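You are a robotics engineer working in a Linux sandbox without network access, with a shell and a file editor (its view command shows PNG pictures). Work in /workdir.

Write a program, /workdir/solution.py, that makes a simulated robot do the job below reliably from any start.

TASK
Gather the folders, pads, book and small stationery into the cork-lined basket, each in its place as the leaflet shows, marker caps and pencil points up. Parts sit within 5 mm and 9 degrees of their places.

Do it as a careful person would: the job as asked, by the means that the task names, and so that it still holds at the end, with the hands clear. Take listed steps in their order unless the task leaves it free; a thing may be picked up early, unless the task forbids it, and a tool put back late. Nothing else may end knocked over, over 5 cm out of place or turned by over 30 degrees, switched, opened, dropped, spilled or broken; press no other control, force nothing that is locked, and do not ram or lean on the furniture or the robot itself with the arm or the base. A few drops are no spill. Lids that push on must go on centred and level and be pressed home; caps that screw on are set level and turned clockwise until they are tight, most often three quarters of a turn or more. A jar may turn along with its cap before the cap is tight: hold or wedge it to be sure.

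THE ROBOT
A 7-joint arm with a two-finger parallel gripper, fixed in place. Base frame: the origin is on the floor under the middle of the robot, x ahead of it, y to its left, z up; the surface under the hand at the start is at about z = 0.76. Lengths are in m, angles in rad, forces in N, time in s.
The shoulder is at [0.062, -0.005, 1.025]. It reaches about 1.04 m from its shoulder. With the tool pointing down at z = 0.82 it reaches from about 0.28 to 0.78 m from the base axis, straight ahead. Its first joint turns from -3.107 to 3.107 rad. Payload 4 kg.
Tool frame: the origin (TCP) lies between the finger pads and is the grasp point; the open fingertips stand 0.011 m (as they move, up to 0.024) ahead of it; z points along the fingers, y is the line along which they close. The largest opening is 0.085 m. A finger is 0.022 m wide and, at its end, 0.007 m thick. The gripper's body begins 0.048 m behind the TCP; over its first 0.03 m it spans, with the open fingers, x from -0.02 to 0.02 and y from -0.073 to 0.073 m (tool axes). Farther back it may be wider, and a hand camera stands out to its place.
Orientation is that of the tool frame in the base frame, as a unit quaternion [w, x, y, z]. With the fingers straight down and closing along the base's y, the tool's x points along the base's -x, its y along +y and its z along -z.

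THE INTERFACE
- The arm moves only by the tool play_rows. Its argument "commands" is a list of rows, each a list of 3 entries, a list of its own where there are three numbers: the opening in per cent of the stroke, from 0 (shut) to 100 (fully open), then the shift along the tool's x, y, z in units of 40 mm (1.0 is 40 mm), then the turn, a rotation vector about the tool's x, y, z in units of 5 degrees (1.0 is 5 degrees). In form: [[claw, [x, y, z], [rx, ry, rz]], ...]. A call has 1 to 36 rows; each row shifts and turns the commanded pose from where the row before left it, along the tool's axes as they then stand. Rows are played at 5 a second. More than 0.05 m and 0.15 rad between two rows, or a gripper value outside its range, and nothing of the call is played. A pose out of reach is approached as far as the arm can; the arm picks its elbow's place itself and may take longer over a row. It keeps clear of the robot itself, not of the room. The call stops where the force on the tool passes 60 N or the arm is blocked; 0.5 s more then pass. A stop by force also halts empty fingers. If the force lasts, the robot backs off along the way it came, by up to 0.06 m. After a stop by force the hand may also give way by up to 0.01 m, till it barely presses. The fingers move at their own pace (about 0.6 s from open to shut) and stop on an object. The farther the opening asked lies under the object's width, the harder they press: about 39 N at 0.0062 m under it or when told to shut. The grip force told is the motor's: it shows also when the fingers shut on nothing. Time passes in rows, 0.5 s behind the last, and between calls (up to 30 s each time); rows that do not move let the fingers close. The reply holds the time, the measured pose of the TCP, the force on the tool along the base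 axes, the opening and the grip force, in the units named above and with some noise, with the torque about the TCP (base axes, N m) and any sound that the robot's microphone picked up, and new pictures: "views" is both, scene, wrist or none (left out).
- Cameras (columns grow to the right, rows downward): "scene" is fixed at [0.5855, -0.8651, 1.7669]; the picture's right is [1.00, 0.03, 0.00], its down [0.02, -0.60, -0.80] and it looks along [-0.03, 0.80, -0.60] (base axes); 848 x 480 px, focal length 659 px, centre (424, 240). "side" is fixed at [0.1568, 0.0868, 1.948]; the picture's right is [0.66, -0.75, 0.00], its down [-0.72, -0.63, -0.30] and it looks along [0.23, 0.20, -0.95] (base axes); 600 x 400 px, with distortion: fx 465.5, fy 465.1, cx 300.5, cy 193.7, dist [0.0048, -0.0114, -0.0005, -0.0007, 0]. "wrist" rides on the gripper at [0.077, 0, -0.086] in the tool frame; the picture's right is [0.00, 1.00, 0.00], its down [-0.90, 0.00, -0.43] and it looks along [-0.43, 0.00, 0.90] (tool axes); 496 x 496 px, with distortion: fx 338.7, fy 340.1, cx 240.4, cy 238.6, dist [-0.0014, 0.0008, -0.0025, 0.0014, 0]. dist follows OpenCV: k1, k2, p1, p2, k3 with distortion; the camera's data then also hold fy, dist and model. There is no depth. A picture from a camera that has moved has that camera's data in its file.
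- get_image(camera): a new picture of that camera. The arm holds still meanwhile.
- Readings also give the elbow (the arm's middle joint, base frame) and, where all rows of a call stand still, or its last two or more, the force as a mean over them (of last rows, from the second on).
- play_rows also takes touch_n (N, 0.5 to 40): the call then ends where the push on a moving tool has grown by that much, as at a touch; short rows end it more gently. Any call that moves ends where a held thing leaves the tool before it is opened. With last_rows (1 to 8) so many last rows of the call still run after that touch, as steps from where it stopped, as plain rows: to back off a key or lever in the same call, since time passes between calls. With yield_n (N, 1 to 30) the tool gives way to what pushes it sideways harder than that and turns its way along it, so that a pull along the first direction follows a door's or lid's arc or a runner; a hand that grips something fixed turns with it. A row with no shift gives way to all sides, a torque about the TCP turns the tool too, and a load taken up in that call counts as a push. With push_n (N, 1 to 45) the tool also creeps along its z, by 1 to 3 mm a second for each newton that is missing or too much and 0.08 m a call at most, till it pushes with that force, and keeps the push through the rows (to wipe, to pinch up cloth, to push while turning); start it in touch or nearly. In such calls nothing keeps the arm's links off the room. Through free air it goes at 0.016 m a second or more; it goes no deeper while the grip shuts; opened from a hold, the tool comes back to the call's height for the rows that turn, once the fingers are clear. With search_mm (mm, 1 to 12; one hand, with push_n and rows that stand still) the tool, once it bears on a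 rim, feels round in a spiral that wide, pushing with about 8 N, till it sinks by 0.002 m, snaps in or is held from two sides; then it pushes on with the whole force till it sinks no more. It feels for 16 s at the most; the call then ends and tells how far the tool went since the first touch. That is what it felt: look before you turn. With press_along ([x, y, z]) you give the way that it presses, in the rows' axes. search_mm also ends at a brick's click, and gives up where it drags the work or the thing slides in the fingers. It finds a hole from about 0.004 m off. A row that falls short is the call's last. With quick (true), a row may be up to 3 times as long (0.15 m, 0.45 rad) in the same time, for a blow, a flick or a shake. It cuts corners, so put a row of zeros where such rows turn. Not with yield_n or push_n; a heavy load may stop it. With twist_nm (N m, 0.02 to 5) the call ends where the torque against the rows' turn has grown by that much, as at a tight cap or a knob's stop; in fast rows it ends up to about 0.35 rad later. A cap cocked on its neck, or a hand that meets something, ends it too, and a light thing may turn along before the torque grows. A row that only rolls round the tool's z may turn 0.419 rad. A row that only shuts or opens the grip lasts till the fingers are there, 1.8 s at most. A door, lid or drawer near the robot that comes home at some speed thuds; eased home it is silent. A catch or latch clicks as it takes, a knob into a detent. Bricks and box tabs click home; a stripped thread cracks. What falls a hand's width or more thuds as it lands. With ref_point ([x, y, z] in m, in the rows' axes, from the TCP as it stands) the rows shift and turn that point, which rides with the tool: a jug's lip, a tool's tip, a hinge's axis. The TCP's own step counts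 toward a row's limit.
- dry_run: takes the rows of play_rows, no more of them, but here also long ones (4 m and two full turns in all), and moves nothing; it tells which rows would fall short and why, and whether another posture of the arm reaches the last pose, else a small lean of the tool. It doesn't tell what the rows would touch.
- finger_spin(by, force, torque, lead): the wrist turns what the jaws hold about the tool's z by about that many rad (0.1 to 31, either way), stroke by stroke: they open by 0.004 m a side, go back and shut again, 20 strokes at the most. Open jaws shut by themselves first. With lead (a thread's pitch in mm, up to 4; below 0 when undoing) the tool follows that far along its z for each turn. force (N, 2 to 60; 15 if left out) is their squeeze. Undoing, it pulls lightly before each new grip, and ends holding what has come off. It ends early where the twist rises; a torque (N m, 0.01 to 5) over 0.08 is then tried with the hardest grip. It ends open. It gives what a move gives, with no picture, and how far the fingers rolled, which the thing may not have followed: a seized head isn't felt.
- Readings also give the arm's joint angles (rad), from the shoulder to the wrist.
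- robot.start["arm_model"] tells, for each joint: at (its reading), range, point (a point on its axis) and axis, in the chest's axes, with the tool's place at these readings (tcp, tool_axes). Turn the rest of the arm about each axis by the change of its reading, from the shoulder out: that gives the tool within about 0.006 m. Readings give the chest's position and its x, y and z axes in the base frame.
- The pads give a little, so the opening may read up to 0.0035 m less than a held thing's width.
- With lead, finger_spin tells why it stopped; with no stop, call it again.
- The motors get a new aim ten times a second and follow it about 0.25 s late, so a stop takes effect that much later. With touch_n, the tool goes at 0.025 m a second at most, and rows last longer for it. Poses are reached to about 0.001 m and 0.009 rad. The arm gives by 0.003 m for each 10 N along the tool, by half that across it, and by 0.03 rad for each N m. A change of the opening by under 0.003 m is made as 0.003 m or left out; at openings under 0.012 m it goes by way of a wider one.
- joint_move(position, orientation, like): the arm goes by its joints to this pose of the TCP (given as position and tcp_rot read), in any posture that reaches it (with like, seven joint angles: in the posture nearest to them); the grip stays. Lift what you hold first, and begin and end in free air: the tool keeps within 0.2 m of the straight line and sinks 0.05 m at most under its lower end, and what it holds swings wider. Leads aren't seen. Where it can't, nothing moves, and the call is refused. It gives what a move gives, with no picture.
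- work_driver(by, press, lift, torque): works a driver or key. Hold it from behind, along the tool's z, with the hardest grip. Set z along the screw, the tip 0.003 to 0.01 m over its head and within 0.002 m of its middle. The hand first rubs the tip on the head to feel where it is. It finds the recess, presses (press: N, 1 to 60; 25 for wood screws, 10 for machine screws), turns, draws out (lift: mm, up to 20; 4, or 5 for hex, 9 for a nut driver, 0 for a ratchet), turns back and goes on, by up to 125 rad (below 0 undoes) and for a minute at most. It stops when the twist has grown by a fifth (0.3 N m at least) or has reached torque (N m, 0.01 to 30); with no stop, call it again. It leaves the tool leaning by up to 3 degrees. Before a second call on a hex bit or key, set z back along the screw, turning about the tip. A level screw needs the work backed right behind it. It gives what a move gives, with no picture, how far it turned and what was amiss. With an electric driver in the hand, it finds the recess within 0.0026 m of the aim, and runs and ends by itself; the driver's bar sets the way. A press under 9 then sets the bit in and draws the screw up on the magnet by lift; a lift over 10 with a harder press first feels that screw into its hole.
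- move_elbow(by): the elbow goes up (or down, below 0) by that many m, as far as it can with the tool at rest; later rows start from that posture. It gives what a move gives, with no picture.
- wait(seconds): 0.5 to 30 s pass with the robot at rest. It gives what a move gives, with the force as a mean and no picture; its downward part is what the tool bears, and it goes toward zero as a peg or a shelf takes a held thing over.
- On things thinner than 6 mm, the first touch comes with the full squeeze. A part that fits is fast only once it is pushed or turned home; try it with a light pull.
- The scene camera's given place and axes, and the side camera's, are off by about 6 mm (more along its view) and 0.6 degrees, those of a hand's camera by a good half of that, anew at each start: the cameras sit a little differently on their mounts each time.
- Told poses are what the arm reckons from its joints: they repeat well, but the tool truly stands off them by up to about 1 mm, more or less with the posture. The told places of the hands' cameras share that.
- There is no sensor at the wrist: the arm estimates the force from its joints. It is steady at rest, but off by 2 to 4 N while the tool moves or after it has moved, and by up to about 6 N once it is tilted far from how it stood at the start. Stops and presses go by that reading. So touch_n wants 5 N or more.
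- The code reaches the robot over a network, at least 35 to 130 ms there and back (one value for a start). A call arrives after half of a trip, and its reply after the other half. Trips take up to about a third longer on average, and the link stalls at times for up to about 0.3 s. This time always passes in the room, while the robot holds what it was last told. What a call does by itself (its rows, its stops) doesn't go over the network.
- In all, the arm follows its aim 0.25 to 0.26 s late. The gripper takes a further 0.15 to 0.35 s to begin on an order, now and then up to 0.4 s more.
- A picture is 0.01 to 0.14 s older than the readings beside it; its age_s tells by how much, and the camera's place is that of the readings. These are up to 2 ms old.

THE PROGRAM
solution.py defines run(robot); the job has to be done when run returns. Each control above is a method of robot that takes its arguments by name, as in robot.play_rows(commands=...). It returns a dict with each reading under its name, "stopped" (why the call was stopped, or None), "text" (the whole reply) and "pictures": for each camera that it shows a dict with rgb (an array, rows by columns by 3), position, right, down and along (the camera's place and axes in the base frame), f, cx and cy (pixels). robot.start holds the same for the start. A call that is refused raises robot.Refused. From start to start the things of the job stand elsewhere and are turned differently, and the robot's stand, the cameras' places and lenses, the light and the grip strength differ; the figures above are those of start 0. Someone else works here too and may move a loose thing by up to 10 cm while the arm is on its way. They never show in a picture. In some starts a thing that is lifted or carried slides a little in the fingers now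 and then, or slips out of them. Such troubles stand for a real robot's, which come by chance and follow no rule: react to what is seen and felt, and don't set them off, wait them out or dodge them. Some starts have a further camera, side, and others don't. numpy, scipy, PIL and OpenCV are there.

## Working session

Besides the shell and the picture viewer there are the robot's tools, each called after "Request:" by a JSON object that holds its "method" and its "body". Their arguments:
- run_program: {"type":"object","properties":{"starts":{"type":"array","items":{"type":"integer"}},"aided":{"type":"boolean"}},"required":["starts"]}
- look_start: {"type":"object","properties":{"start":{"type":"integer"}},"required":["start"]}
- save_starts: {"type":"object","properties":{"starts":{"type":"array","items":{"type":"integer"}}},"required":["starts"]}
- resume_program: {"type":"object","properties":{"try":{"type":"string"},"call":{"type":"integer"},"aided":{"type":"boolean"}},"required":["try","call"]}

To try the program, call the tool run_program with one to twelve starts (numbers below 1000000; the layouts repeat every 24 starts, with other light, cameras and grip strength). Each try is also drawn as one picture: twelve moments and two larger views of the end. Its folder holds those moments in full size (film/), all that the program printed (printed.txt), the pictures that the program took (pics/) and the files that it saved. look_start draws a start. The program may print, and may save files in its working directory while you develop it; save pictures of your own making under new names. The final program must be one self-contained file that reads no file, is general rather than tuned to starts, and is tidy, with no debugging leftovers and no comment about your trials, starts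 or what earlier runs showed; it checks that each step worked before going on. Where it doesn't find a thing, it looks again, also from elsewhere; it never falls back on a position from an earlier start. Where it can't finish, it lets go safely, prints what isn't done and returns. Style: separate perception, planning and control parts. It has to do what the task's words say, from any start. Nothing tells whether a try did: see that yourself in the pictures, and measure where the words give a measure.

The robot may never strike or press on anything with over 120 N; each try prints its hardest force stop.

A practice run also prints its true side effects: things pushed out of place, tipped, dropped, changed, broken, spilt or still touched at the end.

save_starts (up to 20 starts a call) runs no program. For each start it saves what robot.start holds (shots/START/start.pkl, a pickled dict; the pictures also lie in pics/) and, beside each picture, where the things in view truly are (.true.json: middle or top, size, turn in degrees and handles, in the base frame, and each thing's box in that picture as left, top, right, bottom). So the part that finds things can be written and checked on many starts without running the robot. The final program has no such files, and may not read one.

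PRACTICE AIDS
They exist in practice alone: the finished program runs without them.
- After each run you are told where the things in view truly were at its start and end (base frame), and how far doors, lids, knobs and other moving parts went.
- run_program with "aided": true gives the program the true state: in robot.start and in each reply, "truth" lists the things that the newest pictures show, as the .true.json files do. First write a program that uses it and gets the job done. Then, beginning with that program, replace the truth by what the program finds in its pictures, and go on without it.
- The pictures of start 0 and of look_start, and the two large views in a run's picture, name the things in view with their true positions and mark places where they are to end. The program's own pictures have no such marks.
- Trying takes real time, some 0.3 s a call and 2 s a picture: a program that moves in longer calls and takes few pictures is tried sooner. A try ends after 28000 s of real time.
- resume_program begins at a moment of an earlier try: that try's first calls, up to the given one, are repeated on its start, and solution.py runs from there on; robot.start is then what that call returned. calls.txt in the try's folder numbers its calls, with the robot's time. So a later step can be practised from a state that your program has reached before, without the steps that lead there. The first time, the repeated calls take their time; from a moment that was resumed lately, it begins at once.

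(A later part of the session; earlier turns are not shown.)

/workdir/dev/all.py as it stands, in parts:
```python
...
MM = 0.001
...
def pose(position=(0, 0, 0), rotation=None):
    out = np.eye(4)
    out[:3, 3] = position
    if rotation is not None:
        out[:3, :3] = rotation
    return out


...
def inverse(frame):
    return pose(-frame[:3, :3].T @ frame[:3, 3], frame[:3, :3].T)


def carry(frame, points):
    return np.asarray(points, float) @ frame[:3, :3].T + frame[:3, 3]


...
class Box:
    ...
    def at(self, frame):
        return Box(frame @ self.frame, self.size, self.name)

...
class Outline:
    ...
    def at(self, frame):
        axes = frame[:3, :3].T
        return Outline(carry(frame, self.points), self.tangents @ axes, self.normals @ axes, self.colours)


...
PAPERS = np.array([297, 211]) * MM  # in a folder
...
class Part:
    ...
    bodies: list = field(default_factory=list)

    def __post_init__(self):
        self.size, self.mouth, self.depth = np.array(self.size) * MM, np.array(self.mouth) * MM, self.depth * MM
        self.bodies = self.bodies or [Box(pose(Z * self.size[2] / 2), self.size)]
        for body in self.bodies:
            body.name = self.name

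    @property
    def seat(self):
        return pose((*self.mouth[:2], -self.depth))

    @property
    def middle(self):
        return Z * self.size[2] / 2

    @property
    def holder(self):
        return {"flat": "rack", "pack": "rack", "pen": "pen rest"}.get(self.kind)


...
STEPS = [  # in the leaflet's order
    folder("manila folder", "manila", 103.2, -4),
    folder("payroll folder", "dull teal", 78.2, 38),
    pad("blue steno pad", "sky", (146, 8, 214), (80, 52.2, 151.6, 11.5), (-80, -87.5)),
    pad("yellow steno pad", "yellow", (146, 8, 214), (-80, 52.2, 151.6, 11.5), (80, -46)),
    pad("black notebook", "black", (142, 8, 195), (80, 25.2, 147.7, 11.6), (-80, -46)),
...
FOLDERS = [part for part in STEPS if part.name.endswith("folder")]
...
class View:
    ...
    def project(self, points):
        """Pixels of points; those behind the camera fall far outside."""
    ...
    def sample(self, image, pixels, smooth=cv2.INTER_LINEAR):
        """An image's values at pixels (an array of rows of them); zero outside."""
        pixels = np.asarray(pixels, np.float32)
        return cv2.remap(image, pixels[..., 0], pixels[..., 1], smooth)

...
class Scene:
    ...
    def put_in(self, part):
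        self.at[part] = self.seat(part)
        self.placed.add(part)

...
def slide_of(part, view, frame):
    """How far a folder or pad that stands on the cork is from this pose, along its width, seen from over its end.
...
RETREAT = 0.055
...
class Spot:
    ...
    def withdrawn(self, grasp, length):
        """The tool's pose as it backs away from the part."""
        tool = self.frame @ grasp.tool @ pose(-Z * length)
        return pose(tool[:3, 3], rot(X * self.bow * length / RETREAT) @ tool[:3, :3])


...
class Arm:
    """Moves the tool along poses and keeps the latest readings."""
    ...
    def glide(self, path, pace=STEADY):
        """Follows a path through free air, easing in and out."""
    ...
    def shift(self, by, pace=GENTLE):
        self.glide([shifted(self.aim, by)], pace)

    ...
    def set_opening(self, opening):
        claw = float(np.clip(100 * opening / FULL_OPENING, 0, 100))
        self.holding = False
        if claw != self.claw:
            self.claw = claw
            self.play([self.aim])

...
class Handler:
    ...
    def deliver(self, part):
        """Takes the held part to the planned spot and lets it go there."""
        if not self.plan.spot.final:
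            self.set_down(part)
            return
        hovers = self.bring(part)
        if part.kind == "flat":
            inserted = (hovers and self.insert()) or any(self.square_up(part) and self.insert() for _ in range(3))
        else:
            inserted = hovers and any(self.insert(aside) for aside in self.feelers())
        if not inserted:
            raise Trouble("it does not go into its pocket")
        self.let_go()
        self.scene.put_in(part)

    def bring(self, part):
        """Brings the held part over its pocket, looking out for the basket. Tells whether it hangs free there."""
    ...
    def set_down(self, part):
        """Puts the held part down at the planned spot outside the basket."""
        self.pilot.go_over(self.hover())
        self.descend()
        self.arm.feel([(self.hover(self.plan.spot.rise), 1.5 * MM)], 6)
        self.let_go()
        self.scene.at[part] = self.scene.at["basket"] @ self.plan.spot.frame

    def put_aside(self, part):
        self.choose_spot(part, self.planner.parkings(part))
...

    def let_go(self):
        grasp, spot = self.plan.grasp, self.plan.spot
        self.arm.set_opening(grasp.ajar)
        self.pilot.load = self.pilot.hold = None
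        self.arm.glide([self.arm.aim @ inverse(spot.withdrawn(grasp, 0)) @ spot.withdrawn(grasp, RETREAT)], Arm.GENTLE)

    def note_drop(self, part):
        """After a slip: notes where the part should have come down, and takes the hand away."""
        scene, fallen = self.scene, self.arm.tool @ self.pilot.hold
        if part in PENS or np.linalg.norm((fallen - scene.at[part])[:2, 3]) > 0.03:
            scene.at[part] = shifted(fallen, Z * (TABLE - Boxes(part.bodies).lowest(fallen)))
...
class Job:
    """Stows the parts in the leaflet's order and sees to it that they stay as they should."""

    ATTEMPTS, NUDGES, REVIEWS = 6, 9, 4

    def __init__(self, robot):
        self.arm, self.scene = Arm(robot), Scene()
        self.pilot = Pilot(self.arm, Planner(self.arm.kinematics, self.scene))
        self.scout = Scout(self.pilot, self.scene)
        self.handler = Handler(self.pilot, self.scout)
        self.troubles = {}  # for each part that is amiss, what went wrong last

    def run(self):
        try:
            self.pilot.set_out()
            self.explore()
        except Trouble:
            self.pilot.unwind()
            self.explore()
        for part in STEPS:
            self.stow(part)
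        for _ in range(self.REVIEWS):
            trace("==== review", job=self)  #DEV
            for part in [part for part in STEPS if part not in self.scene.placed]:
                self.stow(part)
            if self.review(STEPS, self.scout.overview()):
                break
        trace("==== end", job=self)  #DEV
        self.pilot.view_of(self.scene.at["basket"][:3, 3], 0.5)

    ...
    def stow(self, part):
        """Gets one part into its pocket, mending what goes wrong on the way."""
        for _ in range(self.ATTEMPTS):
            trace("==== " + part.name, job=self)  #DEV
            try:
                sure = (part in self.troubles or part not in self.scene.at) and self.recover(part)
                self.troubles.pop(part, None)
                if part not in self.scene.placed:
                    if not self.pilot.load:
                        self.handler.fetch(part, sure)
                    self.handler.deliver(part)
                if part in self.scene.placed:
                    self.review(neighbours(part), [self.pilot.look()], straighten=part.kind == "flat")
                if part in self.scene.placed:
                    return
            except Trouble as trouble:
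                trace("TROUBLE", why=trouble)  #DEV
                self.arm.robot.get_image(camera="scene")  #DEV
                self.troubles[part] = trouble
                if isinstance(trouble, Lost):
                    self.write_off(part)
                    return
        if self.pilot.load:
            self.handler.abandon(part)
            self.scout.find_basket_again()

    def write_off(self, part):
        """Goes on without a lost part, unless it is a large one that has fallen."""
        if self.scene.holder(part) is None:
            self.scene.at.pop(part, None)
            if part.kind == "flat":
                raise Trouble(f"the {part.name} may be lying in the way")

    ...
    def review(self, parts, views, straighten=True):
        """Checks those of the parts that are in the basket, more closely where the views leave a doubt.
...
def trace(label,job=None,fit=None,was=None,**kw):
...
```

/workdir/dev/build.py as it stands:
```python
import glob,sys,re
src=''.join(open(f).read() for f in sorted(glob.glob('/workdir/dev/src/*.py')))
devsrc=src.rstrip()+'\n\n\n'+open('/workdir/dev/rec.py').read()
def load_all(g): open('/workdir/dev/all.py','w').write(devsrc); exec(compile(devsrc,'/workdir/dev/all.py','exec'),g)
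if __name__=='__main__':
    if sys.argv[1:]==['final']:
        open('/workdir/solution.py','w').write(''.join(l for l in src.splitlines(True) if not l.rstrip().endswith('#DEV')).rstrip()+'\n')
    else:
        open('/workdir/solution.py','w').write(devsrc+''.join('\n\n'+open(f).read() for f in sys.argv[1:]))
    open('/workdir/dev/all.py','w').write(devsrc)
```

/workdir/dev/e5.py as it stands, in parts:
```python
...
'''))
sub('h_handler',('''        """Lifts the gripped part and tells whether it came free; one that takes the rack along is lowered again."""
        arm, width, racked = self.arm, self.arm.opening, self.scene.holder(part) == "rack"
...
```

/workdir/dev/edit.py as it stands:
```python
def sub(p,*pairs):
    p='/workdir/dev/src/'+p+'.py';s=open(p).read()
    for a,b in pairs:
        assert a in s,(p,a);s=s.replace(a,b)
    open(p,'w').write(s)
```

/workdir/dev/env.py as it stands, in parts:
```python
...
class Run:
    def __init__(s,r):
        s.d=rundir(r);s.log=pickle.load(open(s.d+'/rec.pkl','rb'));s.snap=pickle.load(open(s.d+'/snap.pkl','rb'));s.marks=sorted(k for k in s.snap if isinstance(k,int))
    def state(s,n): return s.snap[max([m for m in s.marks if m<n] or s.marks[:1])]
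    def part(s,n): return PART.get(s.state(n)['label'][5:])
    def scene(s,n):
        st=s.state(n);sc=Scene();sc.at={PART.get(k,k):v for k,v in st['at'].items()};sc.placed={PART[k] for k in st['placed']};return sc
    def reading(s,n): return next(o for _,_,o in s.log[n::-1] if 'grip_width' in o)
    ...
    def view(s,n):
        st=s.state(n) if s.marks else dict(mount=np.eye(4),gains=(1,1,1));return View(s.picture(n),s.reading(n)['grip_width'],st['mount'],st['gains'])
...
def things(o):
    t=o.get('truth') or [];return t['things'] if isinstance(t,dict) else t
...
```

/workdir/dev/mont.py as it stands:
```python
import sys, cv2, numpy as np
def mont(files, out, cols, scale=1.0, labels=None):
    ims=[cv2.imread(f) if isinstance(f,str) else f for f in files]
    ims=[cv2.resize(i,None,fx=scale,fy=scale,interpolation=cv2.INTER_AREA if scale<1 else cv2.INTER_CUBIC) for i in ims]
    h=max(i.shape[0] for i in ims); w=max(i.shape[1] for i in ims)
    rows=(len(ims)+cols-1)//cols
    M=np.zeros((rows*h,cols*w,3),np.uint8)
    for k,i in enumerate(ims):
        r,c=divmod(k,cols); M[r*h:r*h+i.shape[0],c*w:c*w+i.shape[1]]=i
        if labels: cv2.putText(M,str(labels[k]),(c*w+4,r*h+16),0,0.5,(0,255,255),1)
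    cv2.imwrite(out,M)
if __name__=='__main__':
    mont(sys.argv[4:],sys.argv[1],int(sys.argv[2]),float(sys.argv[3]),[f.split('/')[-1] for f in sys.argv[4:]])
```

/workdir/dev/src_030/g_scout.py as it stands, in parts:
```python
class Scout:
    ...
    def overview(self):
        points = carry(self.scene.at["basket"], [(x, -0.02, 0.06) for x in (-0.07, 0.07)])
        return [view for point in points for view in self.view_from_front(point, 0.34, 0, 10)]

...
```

```bash
cd /workdir/dev; python3 - <<'E'
from env import *
R=Run('030_start70');B=R.scene(len(R.log)).at['basket'];p=STEPS[0];g=carry(B@p.seat,p.middle)
for i in range(40,97):
    c,k,o=R.log[i]
    if 'refused' in o or 'time' not in o: continue
    ts=[t for t in things(o) if 'manila' in t['name']]
    if ts and (o['stopped'] or i in(41,44,47,50,51,53,56,57,59,66,69,72,73,75,82,85,88,89,91,93,94,95,96)): print(i,np.round(B[:3,:3].T@(ts[0]['centre']-g)*1000,0),'t',ts[0]['tilt'],'tool',np.round(B[:3,:3].T@(o['position']-g)*1000,0),o['wrist_force'],o['grip_width'],(o['stopped'] or '')[:20])
E
sed -n '/^  3[0-9] /,/^  9[0-9] ====/p' ../runs/030_start70/trace.txt | grep -v STOP | cut -c1-100 | head -16
```

```text
41 [ 1.  0. 46.] t 0 tool [ -2.  -0. 174.] [-1.7, -0.5, -1.5] 0.006 
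44 [ 1.  1. -1.] t 0 tool [ -1.   2. 127.] [-1.1, -0.5, 0.1] 0.006 stopped in row 31: t
46 [1. 0. 0.] t 0 tool [ -1.   1. 127.] [-0.9, -1.6, 0.6] 0.006 stopped in row 5: th
47 [-0. -1. 46.] t 0 tool [ -3.   0. 173.] [-1.5, -1.5, -2.4] 0.006 
50 [ -0. -12.  51.] t 0 tool [ -2. -11. 177.] [-0.9, -0.6, 0.4] 0.006 stopped in row 15: t
51 [ -2. -15.  51.] t 1 tool [ -3. -12. 177.] [-0.7, -0.1, -0.1] 0.0128 
53 [ -2. -14.  51.] t 0 tool [105. -14. 161.] [-0.3, -1.2, 0.0] 0.006 
56 [ -2. -15.  50.] t 0 tool [ 20. -12. 161.] [-1.2, -1.5, 0.4] 0.0128 
57 [ -2. -13.  51.] t 1 tool [ 20. -11. 162.] [-1.5, -1.4, 2.1] 0.006 
59 [-24.   0.  60.] t 0 tool [ -2.   1. 172.] [-1.0, -1.2, -1.1] 0.006 
60 [-38.   1.  33.] t 10 tool [ -1.   1. 138.] [-1.6, -1.0, -2.5] 0.006 stopped in row 24: t
62 [-39.   1.  31.] t 11 tool [ -1.   1. 136.] [-0.6, -0.9, -0.8] 0.006 stopped in row 7: th
66 [-43. -14.  75.] t 10 tool [ -5. -13. 181.] [-0.3, 0.1, -2.8] 0.006 stopped in row 12: t
69 [-46. -14.  52.] t 1 tool [107. -14. 161.] [-2.0, -0.9, -0.2] 0.006 
72 [-46. -14.  52.] t 1 tool [-36. -11. 161.] [-1.1, -1.6, 0.2] 0.0128 
73 [-46. -13.  52.] t 1 tool [-36. -12. 161.] [-1.5, -0.9, -0.2] 0.006 
75 [-12.   1.  63.] t 1 tool [ -3.   2. 172.] [-1.0, -0.7, -1.7] 0.006 
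76 [-27.   1.  28.] t 12 tool [ -2.   2. 133.] [0.1, -2.5, 1.3] 0.006 stopped in row 27: t
78 [-27.   1.  28.] t 12 tool [ -1.   1. 132.] [-1.1, -1.5, -0.4] 0.006 stopped in row 7: th
82 [-30. -12.  74.] t 10 tool [ -6. -11. 179.] [-1.2, -0.5, -2.2] 0.006 stopped in row 12: t
85 [-35. -13.  52.] t 1 tool [106. -13. 162.] [-0.5, -0.7, 0.6] 0.006 
88 [-35. -12.  52.] t 1 tool [-36. -12. 161.] [-0.7, -0.6, -0.2] 0.0128 
89 [-34. -12.  52.] t 1 tool [-36. -13. 161.] [-0.9, -0.5, -0.9] 0.006 
91 [ 1.  0. 64.] t 1 tool [ -3.  -0. 173.] [-0.6, -0.6, -2.4] 0.006 
93 [ 1. -2.  0.] t 1 tool [ -2.  -0. 113.] [-0.4, -1.0, -0.6] 0.0128 
94 [ 1.  0. -1.] t 0 tool [-12.  -0. 167.] [-1.1, -0.7, -0.9] 0.0128 
96 [ 1.  0. -1.] t 0 tool [-461. -130.  185.] [-0.8, 0.2, -0.2] 0.0128 
  30 track sup 0.82 n 101 d -0.0 -0.0 0.1 r 0.2 -0.0 -0.2
  32 near sup 0.83 n 94 d 0.0 -0.0 0.1 r 0.1 -0.0 0.1
  35 grip width 6.0 want 6.0
  40 basket sup 0.95 n 687 d -0.1 0.4 -0.0 r 0.0 0.0 0.0
  42 basket sup 0.95 n 795 d -0.2 -0.3 -0.0 r -0.0 0.0 0.1
  46 insert aside 0.0 0.0 0.0 sunk 34.3 of 48.2 stopped True
  50 stand short 15.9
  54 NOTE squared slide 21.8
  62 insert aside 0.0 0.0 0.0 sunk 25.3 of 48.2 stopped True
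  66 stand short 19.4
  70 NOTE squared slide -34.2
  78 insert aside 0.0 0.0 0.0 sunk 28.8 of 48.2 stopped True
  82 stand short 18.3
  86 NOTE squared slide -33.8
  92 insert aside 0.0 0.0 0.0 sunk 48.5 of 48.2 stopped False
  95 seated sup 0.90 n 100 part manila folder lean -0.0 0.1 -0.0
```

```bash
cd /workdir/dev && python3 - <<'E'
from edit import sub
sub('h_handler',
("""        self.let_go()
        self.scene.put_in(part)
""","""        self.scene.put_in(part)
        self.let_go()
"""),
("""        self.let_go()
        self.scene.at[part] = self.scene.at["basket"] @ self.plan.spot.frame
""","""        self.scene.at[part] = self.scene.at["basket"] @ self.plan.spot.frame
        self.let_go()
"""),
("""    def let_go(self):
        grasp, spot = self.plan.grasp, self.plan.spot
        self.arm.set_opening(grasp.ajar)
        self.pilot.load = self.pilot.hold = None
        self.arm.glide([self.arm.aim @ inverse(spot.withdrawn(grasp, 0)) @ spot.withdrawn(grasp, RETREAT)], Arm.GENTLE)
""","""    def let_go(self):
        \"\"\"Opens the fingers and backs the hand away; straight up where the joints allow no other way.\"\"\"
        arm, grasp, spot = self.arm, self.plan.grasp, self.plan.spot
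        arm.set_opening(grasp.ajar)
        self.pilot.load = self.pilot.hold = None
        try:
            arm.glide([arm.aim @ inverse(spot.withdrawn(grasp, 0)) @ spot.withdrawn(grasp, RETREAT)], Arm.GENTLE)
        except OutOfReach:
            arm.shift(Z * RETREAT)
"""))
sub('i_job',
("""    ATTEMPTS, NUDGES, REVIEWS = 6, 9, 4
""","""    ATTEMPTS, NUDGES, REVIEWS = 6, 9, 4
    PATIENCE = 2200  # seconds after which nothing is tried over and over
"""),
("""            for part in [part for part in STEPS if part not in self.scene.placed]:
                self.stow(part)
            if self.review(STEPS, self.scout.overview()):
                break
""","""            for part in [part for part in STEPS if part not in self.scene.placed]:
                self.stow(part)
            if self.review(STEPS, self.scout.overview()) or self.late:
                break
"""),
("""    def run(self):
""","""    @property
    def late(self):
        return self.arm.reading["time"] > self.PATIENCE

    def run(self):
"""),
("""                    self.write_off(part)
                    return
""","""                    self.write_off(part)
                    return
                if self.late:
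                    break
"""))
E
python3 - <<'E'
from env import *
R=Run('030_start70')
ims=[]
for i in (54,86):
    im=cv2.imdecode(R.log[i][2]['pictures']['wrist']['rgb'],1);ims.append(im[:,148:348,::-1])
cv2.imwrite('/workdir/dev/tmp.png',np.hstack(ims))
E
sed -n '/def find_again/,/def look_round/p' src/g_scout.py
```

```text
    def find_again(self, part):
        """Looks for a part round where it was last known: in its pocket, in its holder, then anywhere."""
        scene = self.scene
        spots = carry(scene.at["basket"], [(*spot, 0) for spot in self.SURVEY + self.WIDER_SURVEY])
        if part in scene.at:
            centre = carry(scene.at[part], part.middle)
            if np.linalg.norm((centre - scene.seat(part)[:3, 3])[:2]) < 0.025 and self.inspect(part):
                scene.placed.add(part)
                return
            if self.look_round(part, centre, self.ASIDE):
                return
            spots = sorted(spots, key=lambda spot: np.linalg.norm(spot - centre))
        if part.kind == "small" and self.survey([part]):
            return
        if part.kind == "flat" or not any(self.look_round(part, spot, self.ASIDE[:2]) for spot in spots):
            raise Lost("it was not found")

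    def look_round(self, part, centre, asides):
```

View /workdir/dev/tmp.png

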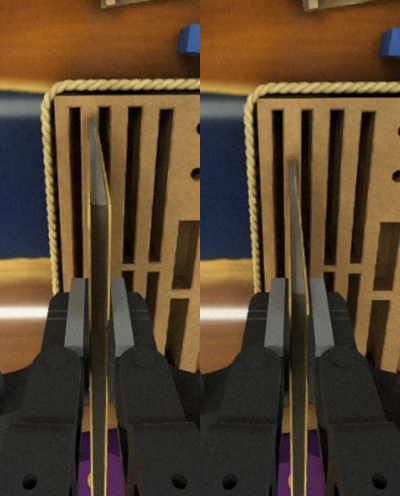

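```bash
cd /workdir/dev && cat > t72.py <<'E'
from env import *
R=Run('030_start70');part=STEPS[0];sc=R.scene(30);sc.ground=1
import inspect
for i in (54,70,86):
    v=R.view(i) ;B=R.scene(len(R.log)).at['basket']
    frame=B@pose((0,103.2*MM-4.5*MM-8*MM,0))
    t=(inverse(frame)@v.tool);frame=frame@pose(Y*t[1,3]*0) 
    end,outward=np.sign(carry(inverse(frame),v.eye)[0]),np.arange(-45,30,2.5)*MM
    print(i,'tool',np.round(t[:3,3]*1000,1),'slide %.1f'%(slide_of(part,v,frame)*1000))
    for aside in (-2,-1,0,1):
        line=np.outer(end*(PAPERS[0]/2+outward),X)+[0,aside*MM,PAPERS[1]]
        rgb=v.sample(v.rgb,v.project(carry(frame,np.array([line]))))[0]+1
        grey=np.clip(5*(rgb.min(1)+20)/(rgb.max(1)+20)-2.6,0,1)
        if i==54: print(aside,' '.join('%d/%d'%(s/3,g*9.9) for s,g in zip(rgb.sum(1),grey)))
E
python3 t72.py; grep -n "def view" -A6 env.py | head -12
```

```text
54 tool [104.3  -2.5 224.8] slide -42.8
-2 25/9 25/9 17/7 21/6 21/5 21/5 24/7 26/6 24/8 25/7 23/5 23/4 26/5 29/6 24/4 30/7 33/8 47/9 67/9 71/9 68/9 69/9 71/9 73/9 81/9 90/9 80/9 83/1 122/1 48/1
-1 20/3 19/1 18/1 22/3 16/0 21/2 19/0 20/1 21/1 23/1 21/0 26/0 23/0 24/0 28/0 27/0 28/0 31/3 55/8 66/9 67/9 73/9 72/9 80/9 86/9 85/9 79/9 91/0 122/1 50/0
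0 71/6 79/6 79/5 80/4 90/4 89/4 84/3 95/0 97/0 100/1 98/0 108/1 110/1 106/1 126/1 145/2 139/1 128/1 115/0 113/2 112/2 104/2 96/2 99/3 94/2 83/2 81/2 101/1 121/0 51/1
1 34/9 30/9 30/9 29/9 33/9 28/9 28/9 98/0 99/0 96/0 97/0 97/0 98/0 95/0 90/0 90/0 90/0 90/0 85/0 91/0 90/0 88/0 88/0 92/0 90/0 87/0 84/0 106/0 122/0 51/0
70 tool [106.5  -1.6 224.6] slide -34.8
86 tool [105.9  -1.  226.5] slide -33.8
48:    def view(s,n):
49-        st=s.state(n) if s.marks else dict(mount=np.eye(4),gains=(1,1,1));return View(s.picture(n),s.reading(n)['grip_width'],st['mount'],st['gains'])
50-    def fits(s,n): return {k[1]:v for k,v in s.snap.items() if isinstance(k,tuple) and k[0]==n}
51-    def shots(s): return [i for i,(n,k,o) in enumerate(s.log) if n=='get_image' and 'wrist' in o['pictures']]
52-    def planner(s,n):  # ground set below
53-        P=Planner(Kinematics(s.log[0][2]),s.scene(n));P.scene.ground=Delaunay([f[:2,3] for f in s.snap[s.marks[0]]["at"].values()]);return P
54-def things(o):
```

```bash
cd /workdir/dev && python3 - <<'E'
from edit import sub
sub('d3_scene',
("""    width, height = PAPERS if part in FOLDERS else (part.size[0], 0)
    lines = [np.outer(end * (width / 2 + outward), X) + [0, aside * MM, height] for aside in (-0.4, 0, 0.4)]
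""","""    width, middle, height = part.size[0], 0, 0
    if part in FOLDERS:
        (width, height), middle = PAPERS, (inverse(frame) @ view.tool)[1, 3]
    lines = [np.outer(end * (width / 2 + outward), X) + [0, middle + aside * MM, height] for aside in (-0.4, 0, 0.4)]
"""))
E
cat > t73.py <<'E'
from env import *
import re,os
for f in sorted(glob.glob('/workdir/runs/0[123]*/trace.txt')):
    ev=[(int(m[1]),float(m[2])) for m in re.finditer(r'(\d+) NOTE squared slide (\S+)',open(f).read())]
    if not ev or not os.path.exists(f.replace('trace.txt','snap.pkl')): continue
    R=Run(f.split('/')[-2])
    for i,old in ev:
        p=R.part(i)
        if p not in FOLDERS: continue
        B=R.scene(i).at['basket'];v=R.view(i);t=inverse(B)@v.tool
        ys=[(o.mouth[1]-o.mouth[3]/2-8*MM) for o in STEPS if o.kind=='flat'];y=min(ys,key=lambda y:abs(y-t[1,3]))
        frame=B@pose((0,y,0));ts=[x for x in things(R.log[i-1][2]) if p.name in x['name']]
        print(f.split('/')[-2],i,p.name[:7],'aside %.1f old %.1f new %.1f'%((t[1,3]-y)*1000,old,slide_of(p,v,frame)*1000),'true %.0f'%(carry(inverse(frame),np.array(ts[0]['centre']))[0]*1000) if ts else '')
E
timeout 300 python3 t73.py
```

```text
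011_start0 53 manila  aside -0.6 old 3.8 new 2.8 true 3
011_start2 63 manila  aside 0.5 old 1.7 new -0.2 true 1
012_start31 52 manila  aside -1.2 old 2.8 new 1.0 true 4
019_start32 56 manila  aside 0.4 old 22.0 new -13.2 true -14
019_start32 70 manila  aside -0.6 old -16.3 new -35.8 true -36
019_start32 84 manila  aside 0.4 old -3.3 new -19.5 true -21
019_start32 113 manila  aside -0.6 old -3.7 new -17.2 true -18
019_start32 127 manila  aside 0.1 old -10.3 new -15.5 true -16
019_start32 141 manila  aside -0.1 old 1.3 new -6.8 true -6
019_start32 170 manila  aside 0.3 old -4.9 new -8.0 true -7
019_start32 218 payroll aside 1.3 old -11.5 new -1.8 true 24
019_start33 59 manila  aside -0.0 old -6.1 new -12.2 true -11
019_start33 73 manila  aside 0.0 old -4.9 new -11.2 true -10
019_start33 89 manila  aside -0.7 old -7.9 new -13.5 true -11
019_start33 119 manila  aside -0.6 old -6.9 new -9.5 true -9
020_start32 56 manila  aside 0.3 old -11.0 new -11.0 true -11
020_start50 56 manila  aside 0.4 old -11.5 new -11.2 true -8
020_start57 54 manila  aside -0.3 old -19.8 new -20.0 true -19
021_start29 60 manila  aside 0.1 old -10.2 new -10.2 true -9
021_start29 118 payroll aside -0.1 old 8.0 new 8.0 true 9
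021_start50 124 payroll aside -0.4 old 8.0 new 8.0 true 10
021_start57 57 manila  aside -0.3 old -11.2 new -11.5 true -10
021_start57 121 payroll aside 0.0 old 5.8 new 5.8 true 8
028_start36 74 payroll aside 0.3 old -3.5 new -3.5 true -3Traceback (most recent call last):
  File "/workdir/dev/t73.py", line 8, in <module>
    p=R.part(i)
  File "/workdir/dev/env.py", line 42, in part
    def part(s,n): return PART.get(s.state(n)['label'][5:])
                                   ~~~~~~~^^^
  File "/workdir/dev/env.py", line 41, in state
    def state(s,n): return s.snap[max([m for m in s.marks if m<n] or s.marks[:1])]
                                  ~~~^^^^^^^^^^^^^^^^^^^^^^^^^^^^^^^^^^^^^^^^^^^^
ValueError: max() iterable argument is empty
```

```bash
cd /workdir && python3 dev/build.py final && python3 -c "import solution" && python3 dev/tidy.py; wc -l solution.py; awk 'length>120' solution.py | head; grep -n "DEV\|truth" solution.py | head
```

```text
unused arg outline eye
1496         def first_open(plans):
1506         direct = first_open(self.plans(part, frame, grasps(part), seatings(part)))
1509         detour = first_open(self.detours(part))
2391 solution.py
```

```bash
cd /workdir && diff -ru dev/src_030 dev/src; python3 -m pyflakes solution.py 2>&1 | head
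```

```text
diff -ru dev/src_030/d3_scene.py dev/src/d3_scene.py
--- dev/src_030/d3_scene.py	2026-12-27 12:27:49.844906693 +0000
+++ dev/src/d3_scene.py	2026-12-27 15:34:53.951578384 +0000
@@ -263,8 +263,10 @@
     A pad's foot shows against the cork. The papers in a folder look dark grey from above and pale from the end.
     """
     end, outward = np.sign(carry(inverse(frame), view.eye)[0]), np.arange(-45, 30, 0.25) * MM
-    width, height = PAPERS if part in FOLDERS else (part.size[0], 0)
-    lines = [np.outer(end * (width / 2 + outward), X) + [0, aside * MM, height] for aside in (-0.4, 0, 0.4)]
+    width, middle, height = part.size[0], 0, 0
+    if part in FOLDERS:
+        (width, height), middle = PAPERS, (inverse(frame) @ view.tool)[1, 3]
+    lines = [np.outer(end * (width / 2 + outward), X) + [0, middle + aside * MM, height] for aside in (-0.4, 0, 0.4)]
     rgb = view.sample(view.rgb, view.project(carry(frame, np.array(lines)))).mean(0) + 1
 
     def around(values, before, after):
diff -ru dev/src_030/h_handler.py dev/src/h_handler.py
--- dev/src_030/h_handler.py	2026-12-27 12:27:49.844962073 +0000
+++ dev/src/h_handler.py	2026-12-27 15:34:26.767371104 +0000
@@ -90,8 +90,8 @@
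             inserted = hovers and any(self.insert(aside) for aside in self.feelers())
         if not inserted:
             raise Trouble("it does not go into its pocket")
-        self.let_go()
         self.scene.put_in(part)
+        self.let_go()
 
     def bring(self, part):
         """Brings the held part over its pocket, looking out for the basket. Tells whether it hangs free there."""
@@ -181,18 +181,22 @@
         self.pilot.go_over(self.hover())
         self.descend()
         self.arm.feel([(self.hover(self.plan.spot.rise), 1.5 * MM)], 6)
-        self.let_go()
         self.scene.at[part] = self.scene.at["basket"] @ self.plan.spot.frame
+        self.let_go()
 
     def put_aside(self, part):
         self.choose_spot(part, self.planner.parkings(part))
         self.set_down(part)
 
     def let_go(self):
-        grasp, spot = self.plan.grasp, self.plan.spot
-        self.arm.set_opening(grasp.ajar)
+        """Opens the fingers and backs the hand away; straight up where the joints allow no other way."""
+        arm, grasp, spot = self.arm, self.plan.grasp, self.plan.spot
+        arm.set_opening(grasp.ajar)
         self.pilot.load = self.pilot.hold = None
-        self.arm.glide([self.arm.aim @ inverse(spot.withdrawn(grasp, 0)) @ spot.withdrawn(grasp, RETREAT)], Arm.GENTLE)
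+        try:
+            arm.glide([arm.aim @ inverse(spot.withdrawn(grasp, 0)) @ spot.withdrawn(grasp, RETREAT)], Arm.GENTLE)
+        except OutOfReach:
+            arm.shift(Z * RETREAT)
 
     def note_drop(self, part):
         """After a slip: notes where the part should have come down, and takes the hand away."""
diff -ru dev/src_030/i_job.py dev/src/i_job.py
--- dev/src_030/i_job.py	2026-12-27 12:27:49.844925733 +0000
+++ dev/src/i_job.py	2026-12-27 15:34:26.768653504 +0000
@@ -13,6 +13,7 @@
     """Stows the parts in the leaflet's order and sees to it that they stay as they should."""
 
     ATTEMPTS, NUDGES, REVIEWS = 6, 9, 4
+    PATIENCE = 2200  # seconds after which nothing is tried over and over
 
     def __init__(self, robot):
         self.arm, self.scene = Arm(robot), Scene()
@@ -21,6 +22,10 @@
         self.handler = Handler(self.pilot, self.scout)
         self.troubles = {}  # for each part that is amiss, what went wrong last
 
+    @property
+    def late(self):
+        return self.arm.reading["time"] > self.PATIENCE
+
     def run(self):
         try:
             self.pilot.set_out()
@@ -34,7 +39,7 @@
             trace("==== review", job=self)  #DEV
             for part in [part for part in STEPS if part not in self.scene.placed]:
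                 self.stow(part)
-            if self.review(STEPS, self.scout.overview()):
+            if self.review(STEPS, self.scout.overview()) or self.late:
                 break
         trace("==== end", job=self)  #DEV
         self.pilot.view_of(self.scene.at["basket"][:3, 3], 0.5)
@@ -69,6 +74,8 @@
                 if isinstance(trouble, Lost):
                     self.write_off(part)
                     return
+                if self.late:
+                    break
         if self.pilot.load:
             self.handler.abandon(part)
             self.scout.find_basket_again()
python3.13: No module named pyflakes
```

```bash
cd /workdir && cat dev/src/i_job.py
```

```text
# ======================================================================================
# The job
# ======================================================================================


def neighbours(part):
    """The part, and the folders and pads that the fingers may brush as they let it go."""
    return [other for other in STEPS
            if other is part or (other.kind == part.kind == "flat" and abs(other.mouth[1] - part.mouth[1]) < 0.035)]


class Job:
    """Stows the parts in the leaflet's order and sees to it that they stay as they should."""

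    ATTEMPTS, NUDGES, REVIEWS = 6, 9, 4
    PATIENCE = 2200  # seconds after which nothing is tried over and over

    def __init__(self, robot):
        self.arm, self.scene = Arm(robot), Scene()
        self.pilot = Pilot(self.arm, Planner(self.arm.kinematics, self.scene))
        self.scout = Scout(self.pilot, self.scene)
        self.handler = Handler(self.pilot, self.scout)
        self.troubles = {}  # for each part that is amiss, what went wrong last

    @property
    def late(self):
        return self.arm.reading["time"] > self.PATIENCE

    def run(self):
        try:
            self.pilot.set_out()
            self.explore()
        except Trouble:
            self.pilot.unwind()
            self.explore()
        for part in STEPS:
            self.stow(part)
        for _ in range(self.REVIEWS):
            trace("==== review", job=self)  #DEV
            for part in [part for part in STEPS if part not in self.scene.placed]:
                self.stow(part)
            if self.review(STEPS, self.scout.overview()) or self.late:
                break
        trace("==== end", job=self)  #DEV
        self.pilot.view_of(self.scene.at["basket"][:3, 3], 0.5)

    def explore(self):
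        scene = self.scene
        self.scout.find_basket()
        self.scout.survey(["rack", "pen rest", "leaflet"] + [part for part in STEPS if part.kind == "small"])
        if "rack" not in scene.at:
            raise Trouble("the rack was not found")
        scene.ground = Delaunay([frame[:2, 3] for frame in scene.at.values()])

    def stow(self, part):
        """Gets one part into its pocket, mending what goes wrong on the way."""
        for _ in range(self.ATTEMPTS):
            trace("==== " + part.name, job=self)  #DEV
            try:
                sure = (part in self.troubles or part not in self.scene.at) and self.recover(part)
                self.troubles.pop(part, None)
                if part not in self.scene.placed:
                    if not self.pilot.load:
                        self.handler.fetch(part, sure)
                    self.handler.deliver(part)
                if part in self.scene.placed:
                    self.review(neighbours(part), [self.pilot.look()], straighten=part.kind == "flat")
                if part in self.scene.placed:
                    return
            except Trouble as trouble:
                trace("TROUBLE", why=trouble)  #DEV
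                self.arm.robot.get_image(camera="scene")  #DEV
                self.troubles[part] = trouble
                if isinstance(trouble, Lost):
                    self.write_off(part)
                    return
                if self.late:
                    break
        if self.pilot.load:
            self.handler.abandon(part)
            self.scout.find_basket_again()

    def write_off(self, part):
        """Goes on without a lost part, unless it is a large one that has fallen."""
        if self.scene.holder(part) is None:
            self.scene.at.pop(part, None)
            if part.kind == "flat":
                raise Trouble(f"the {part.name} may be lying in the way")

    def recover(self, part):
        """Gets back to a known state after trouble. Tells whether the part has just been found."""
        if self.pilot.load and not self.arm.holding:
            self.handler.note_drop(part)
        if not self.pilot.load:
            self.scout.find_again(part)
            return True
        if self.scout.find_basket_again() > 3 * MM or part.kind == "flat":
            self.handler.choose_spot(part, seatings(part))
        else:
            self.handler.put_aside(part)
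        return False

    def review(self, parts, views, straighten=True):
        """Checks those of the parts that are in the basket, more closely where the views leave a doubt.

        Tells whether all was well without the hand's doing anything.
        """
        scene, well = self.scene, len(self.scene.placed) == len(STEPS)
        for part in [part for part in parts if part in scene.placed]:
            self.troubles.pop(part, None)
            found = track_seated(scene, part, views)
            trace("seated", fit=found, part=part.name, lean=scene.at["basket"][:3, :3].T @ scene.lean(part, found.frame) * 1000)  #DEV
            if not shows_seated(part, found) or (straighten and scene.leans(part, found.frame, 0.7)):
                try:
                    well &= self.settle(part, straighten)
                except Trouble as trouble:
                    trace("TROUBLE", why=trouble)  #DEV
                    self.troubles[part], well = trouble, False
        return well

    def settle(self, part, straighten):
        """Makes sure that a part is in its pocket and sets it upright. Tells whether it needed nothing."""
        for nudges in itertools.count():
            if not self.scout.inspect(part):
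                self.scene.placed.remove(part)
                raise Trouble("it is not seen in its pocket")
            if not (straighten and self.scene.leans(part, self.scene.at[part])):
                return nudges == 0
            if nudges == self.NUDGES:
                raise Trouble("it does not stay upright")
            self.handler.straighten(part, nudges)

    def report(self):
        for part in STEPS:
            if part not in self.scene.placed or part in self.troubles:
                print(f"Not done: the {part.name} ({self.troubles.get(part, 'its turn did not come')}).")


def run(robot):
    robot = Recorder(robot)  #DEV
    job = Job(robot)
    try:
        job.run()
    except Trouble as trouble:
        print(f"Stopped: {trouble}.")
    finally:  #DEV
        robot.save()  #DEV
    job.report()
```

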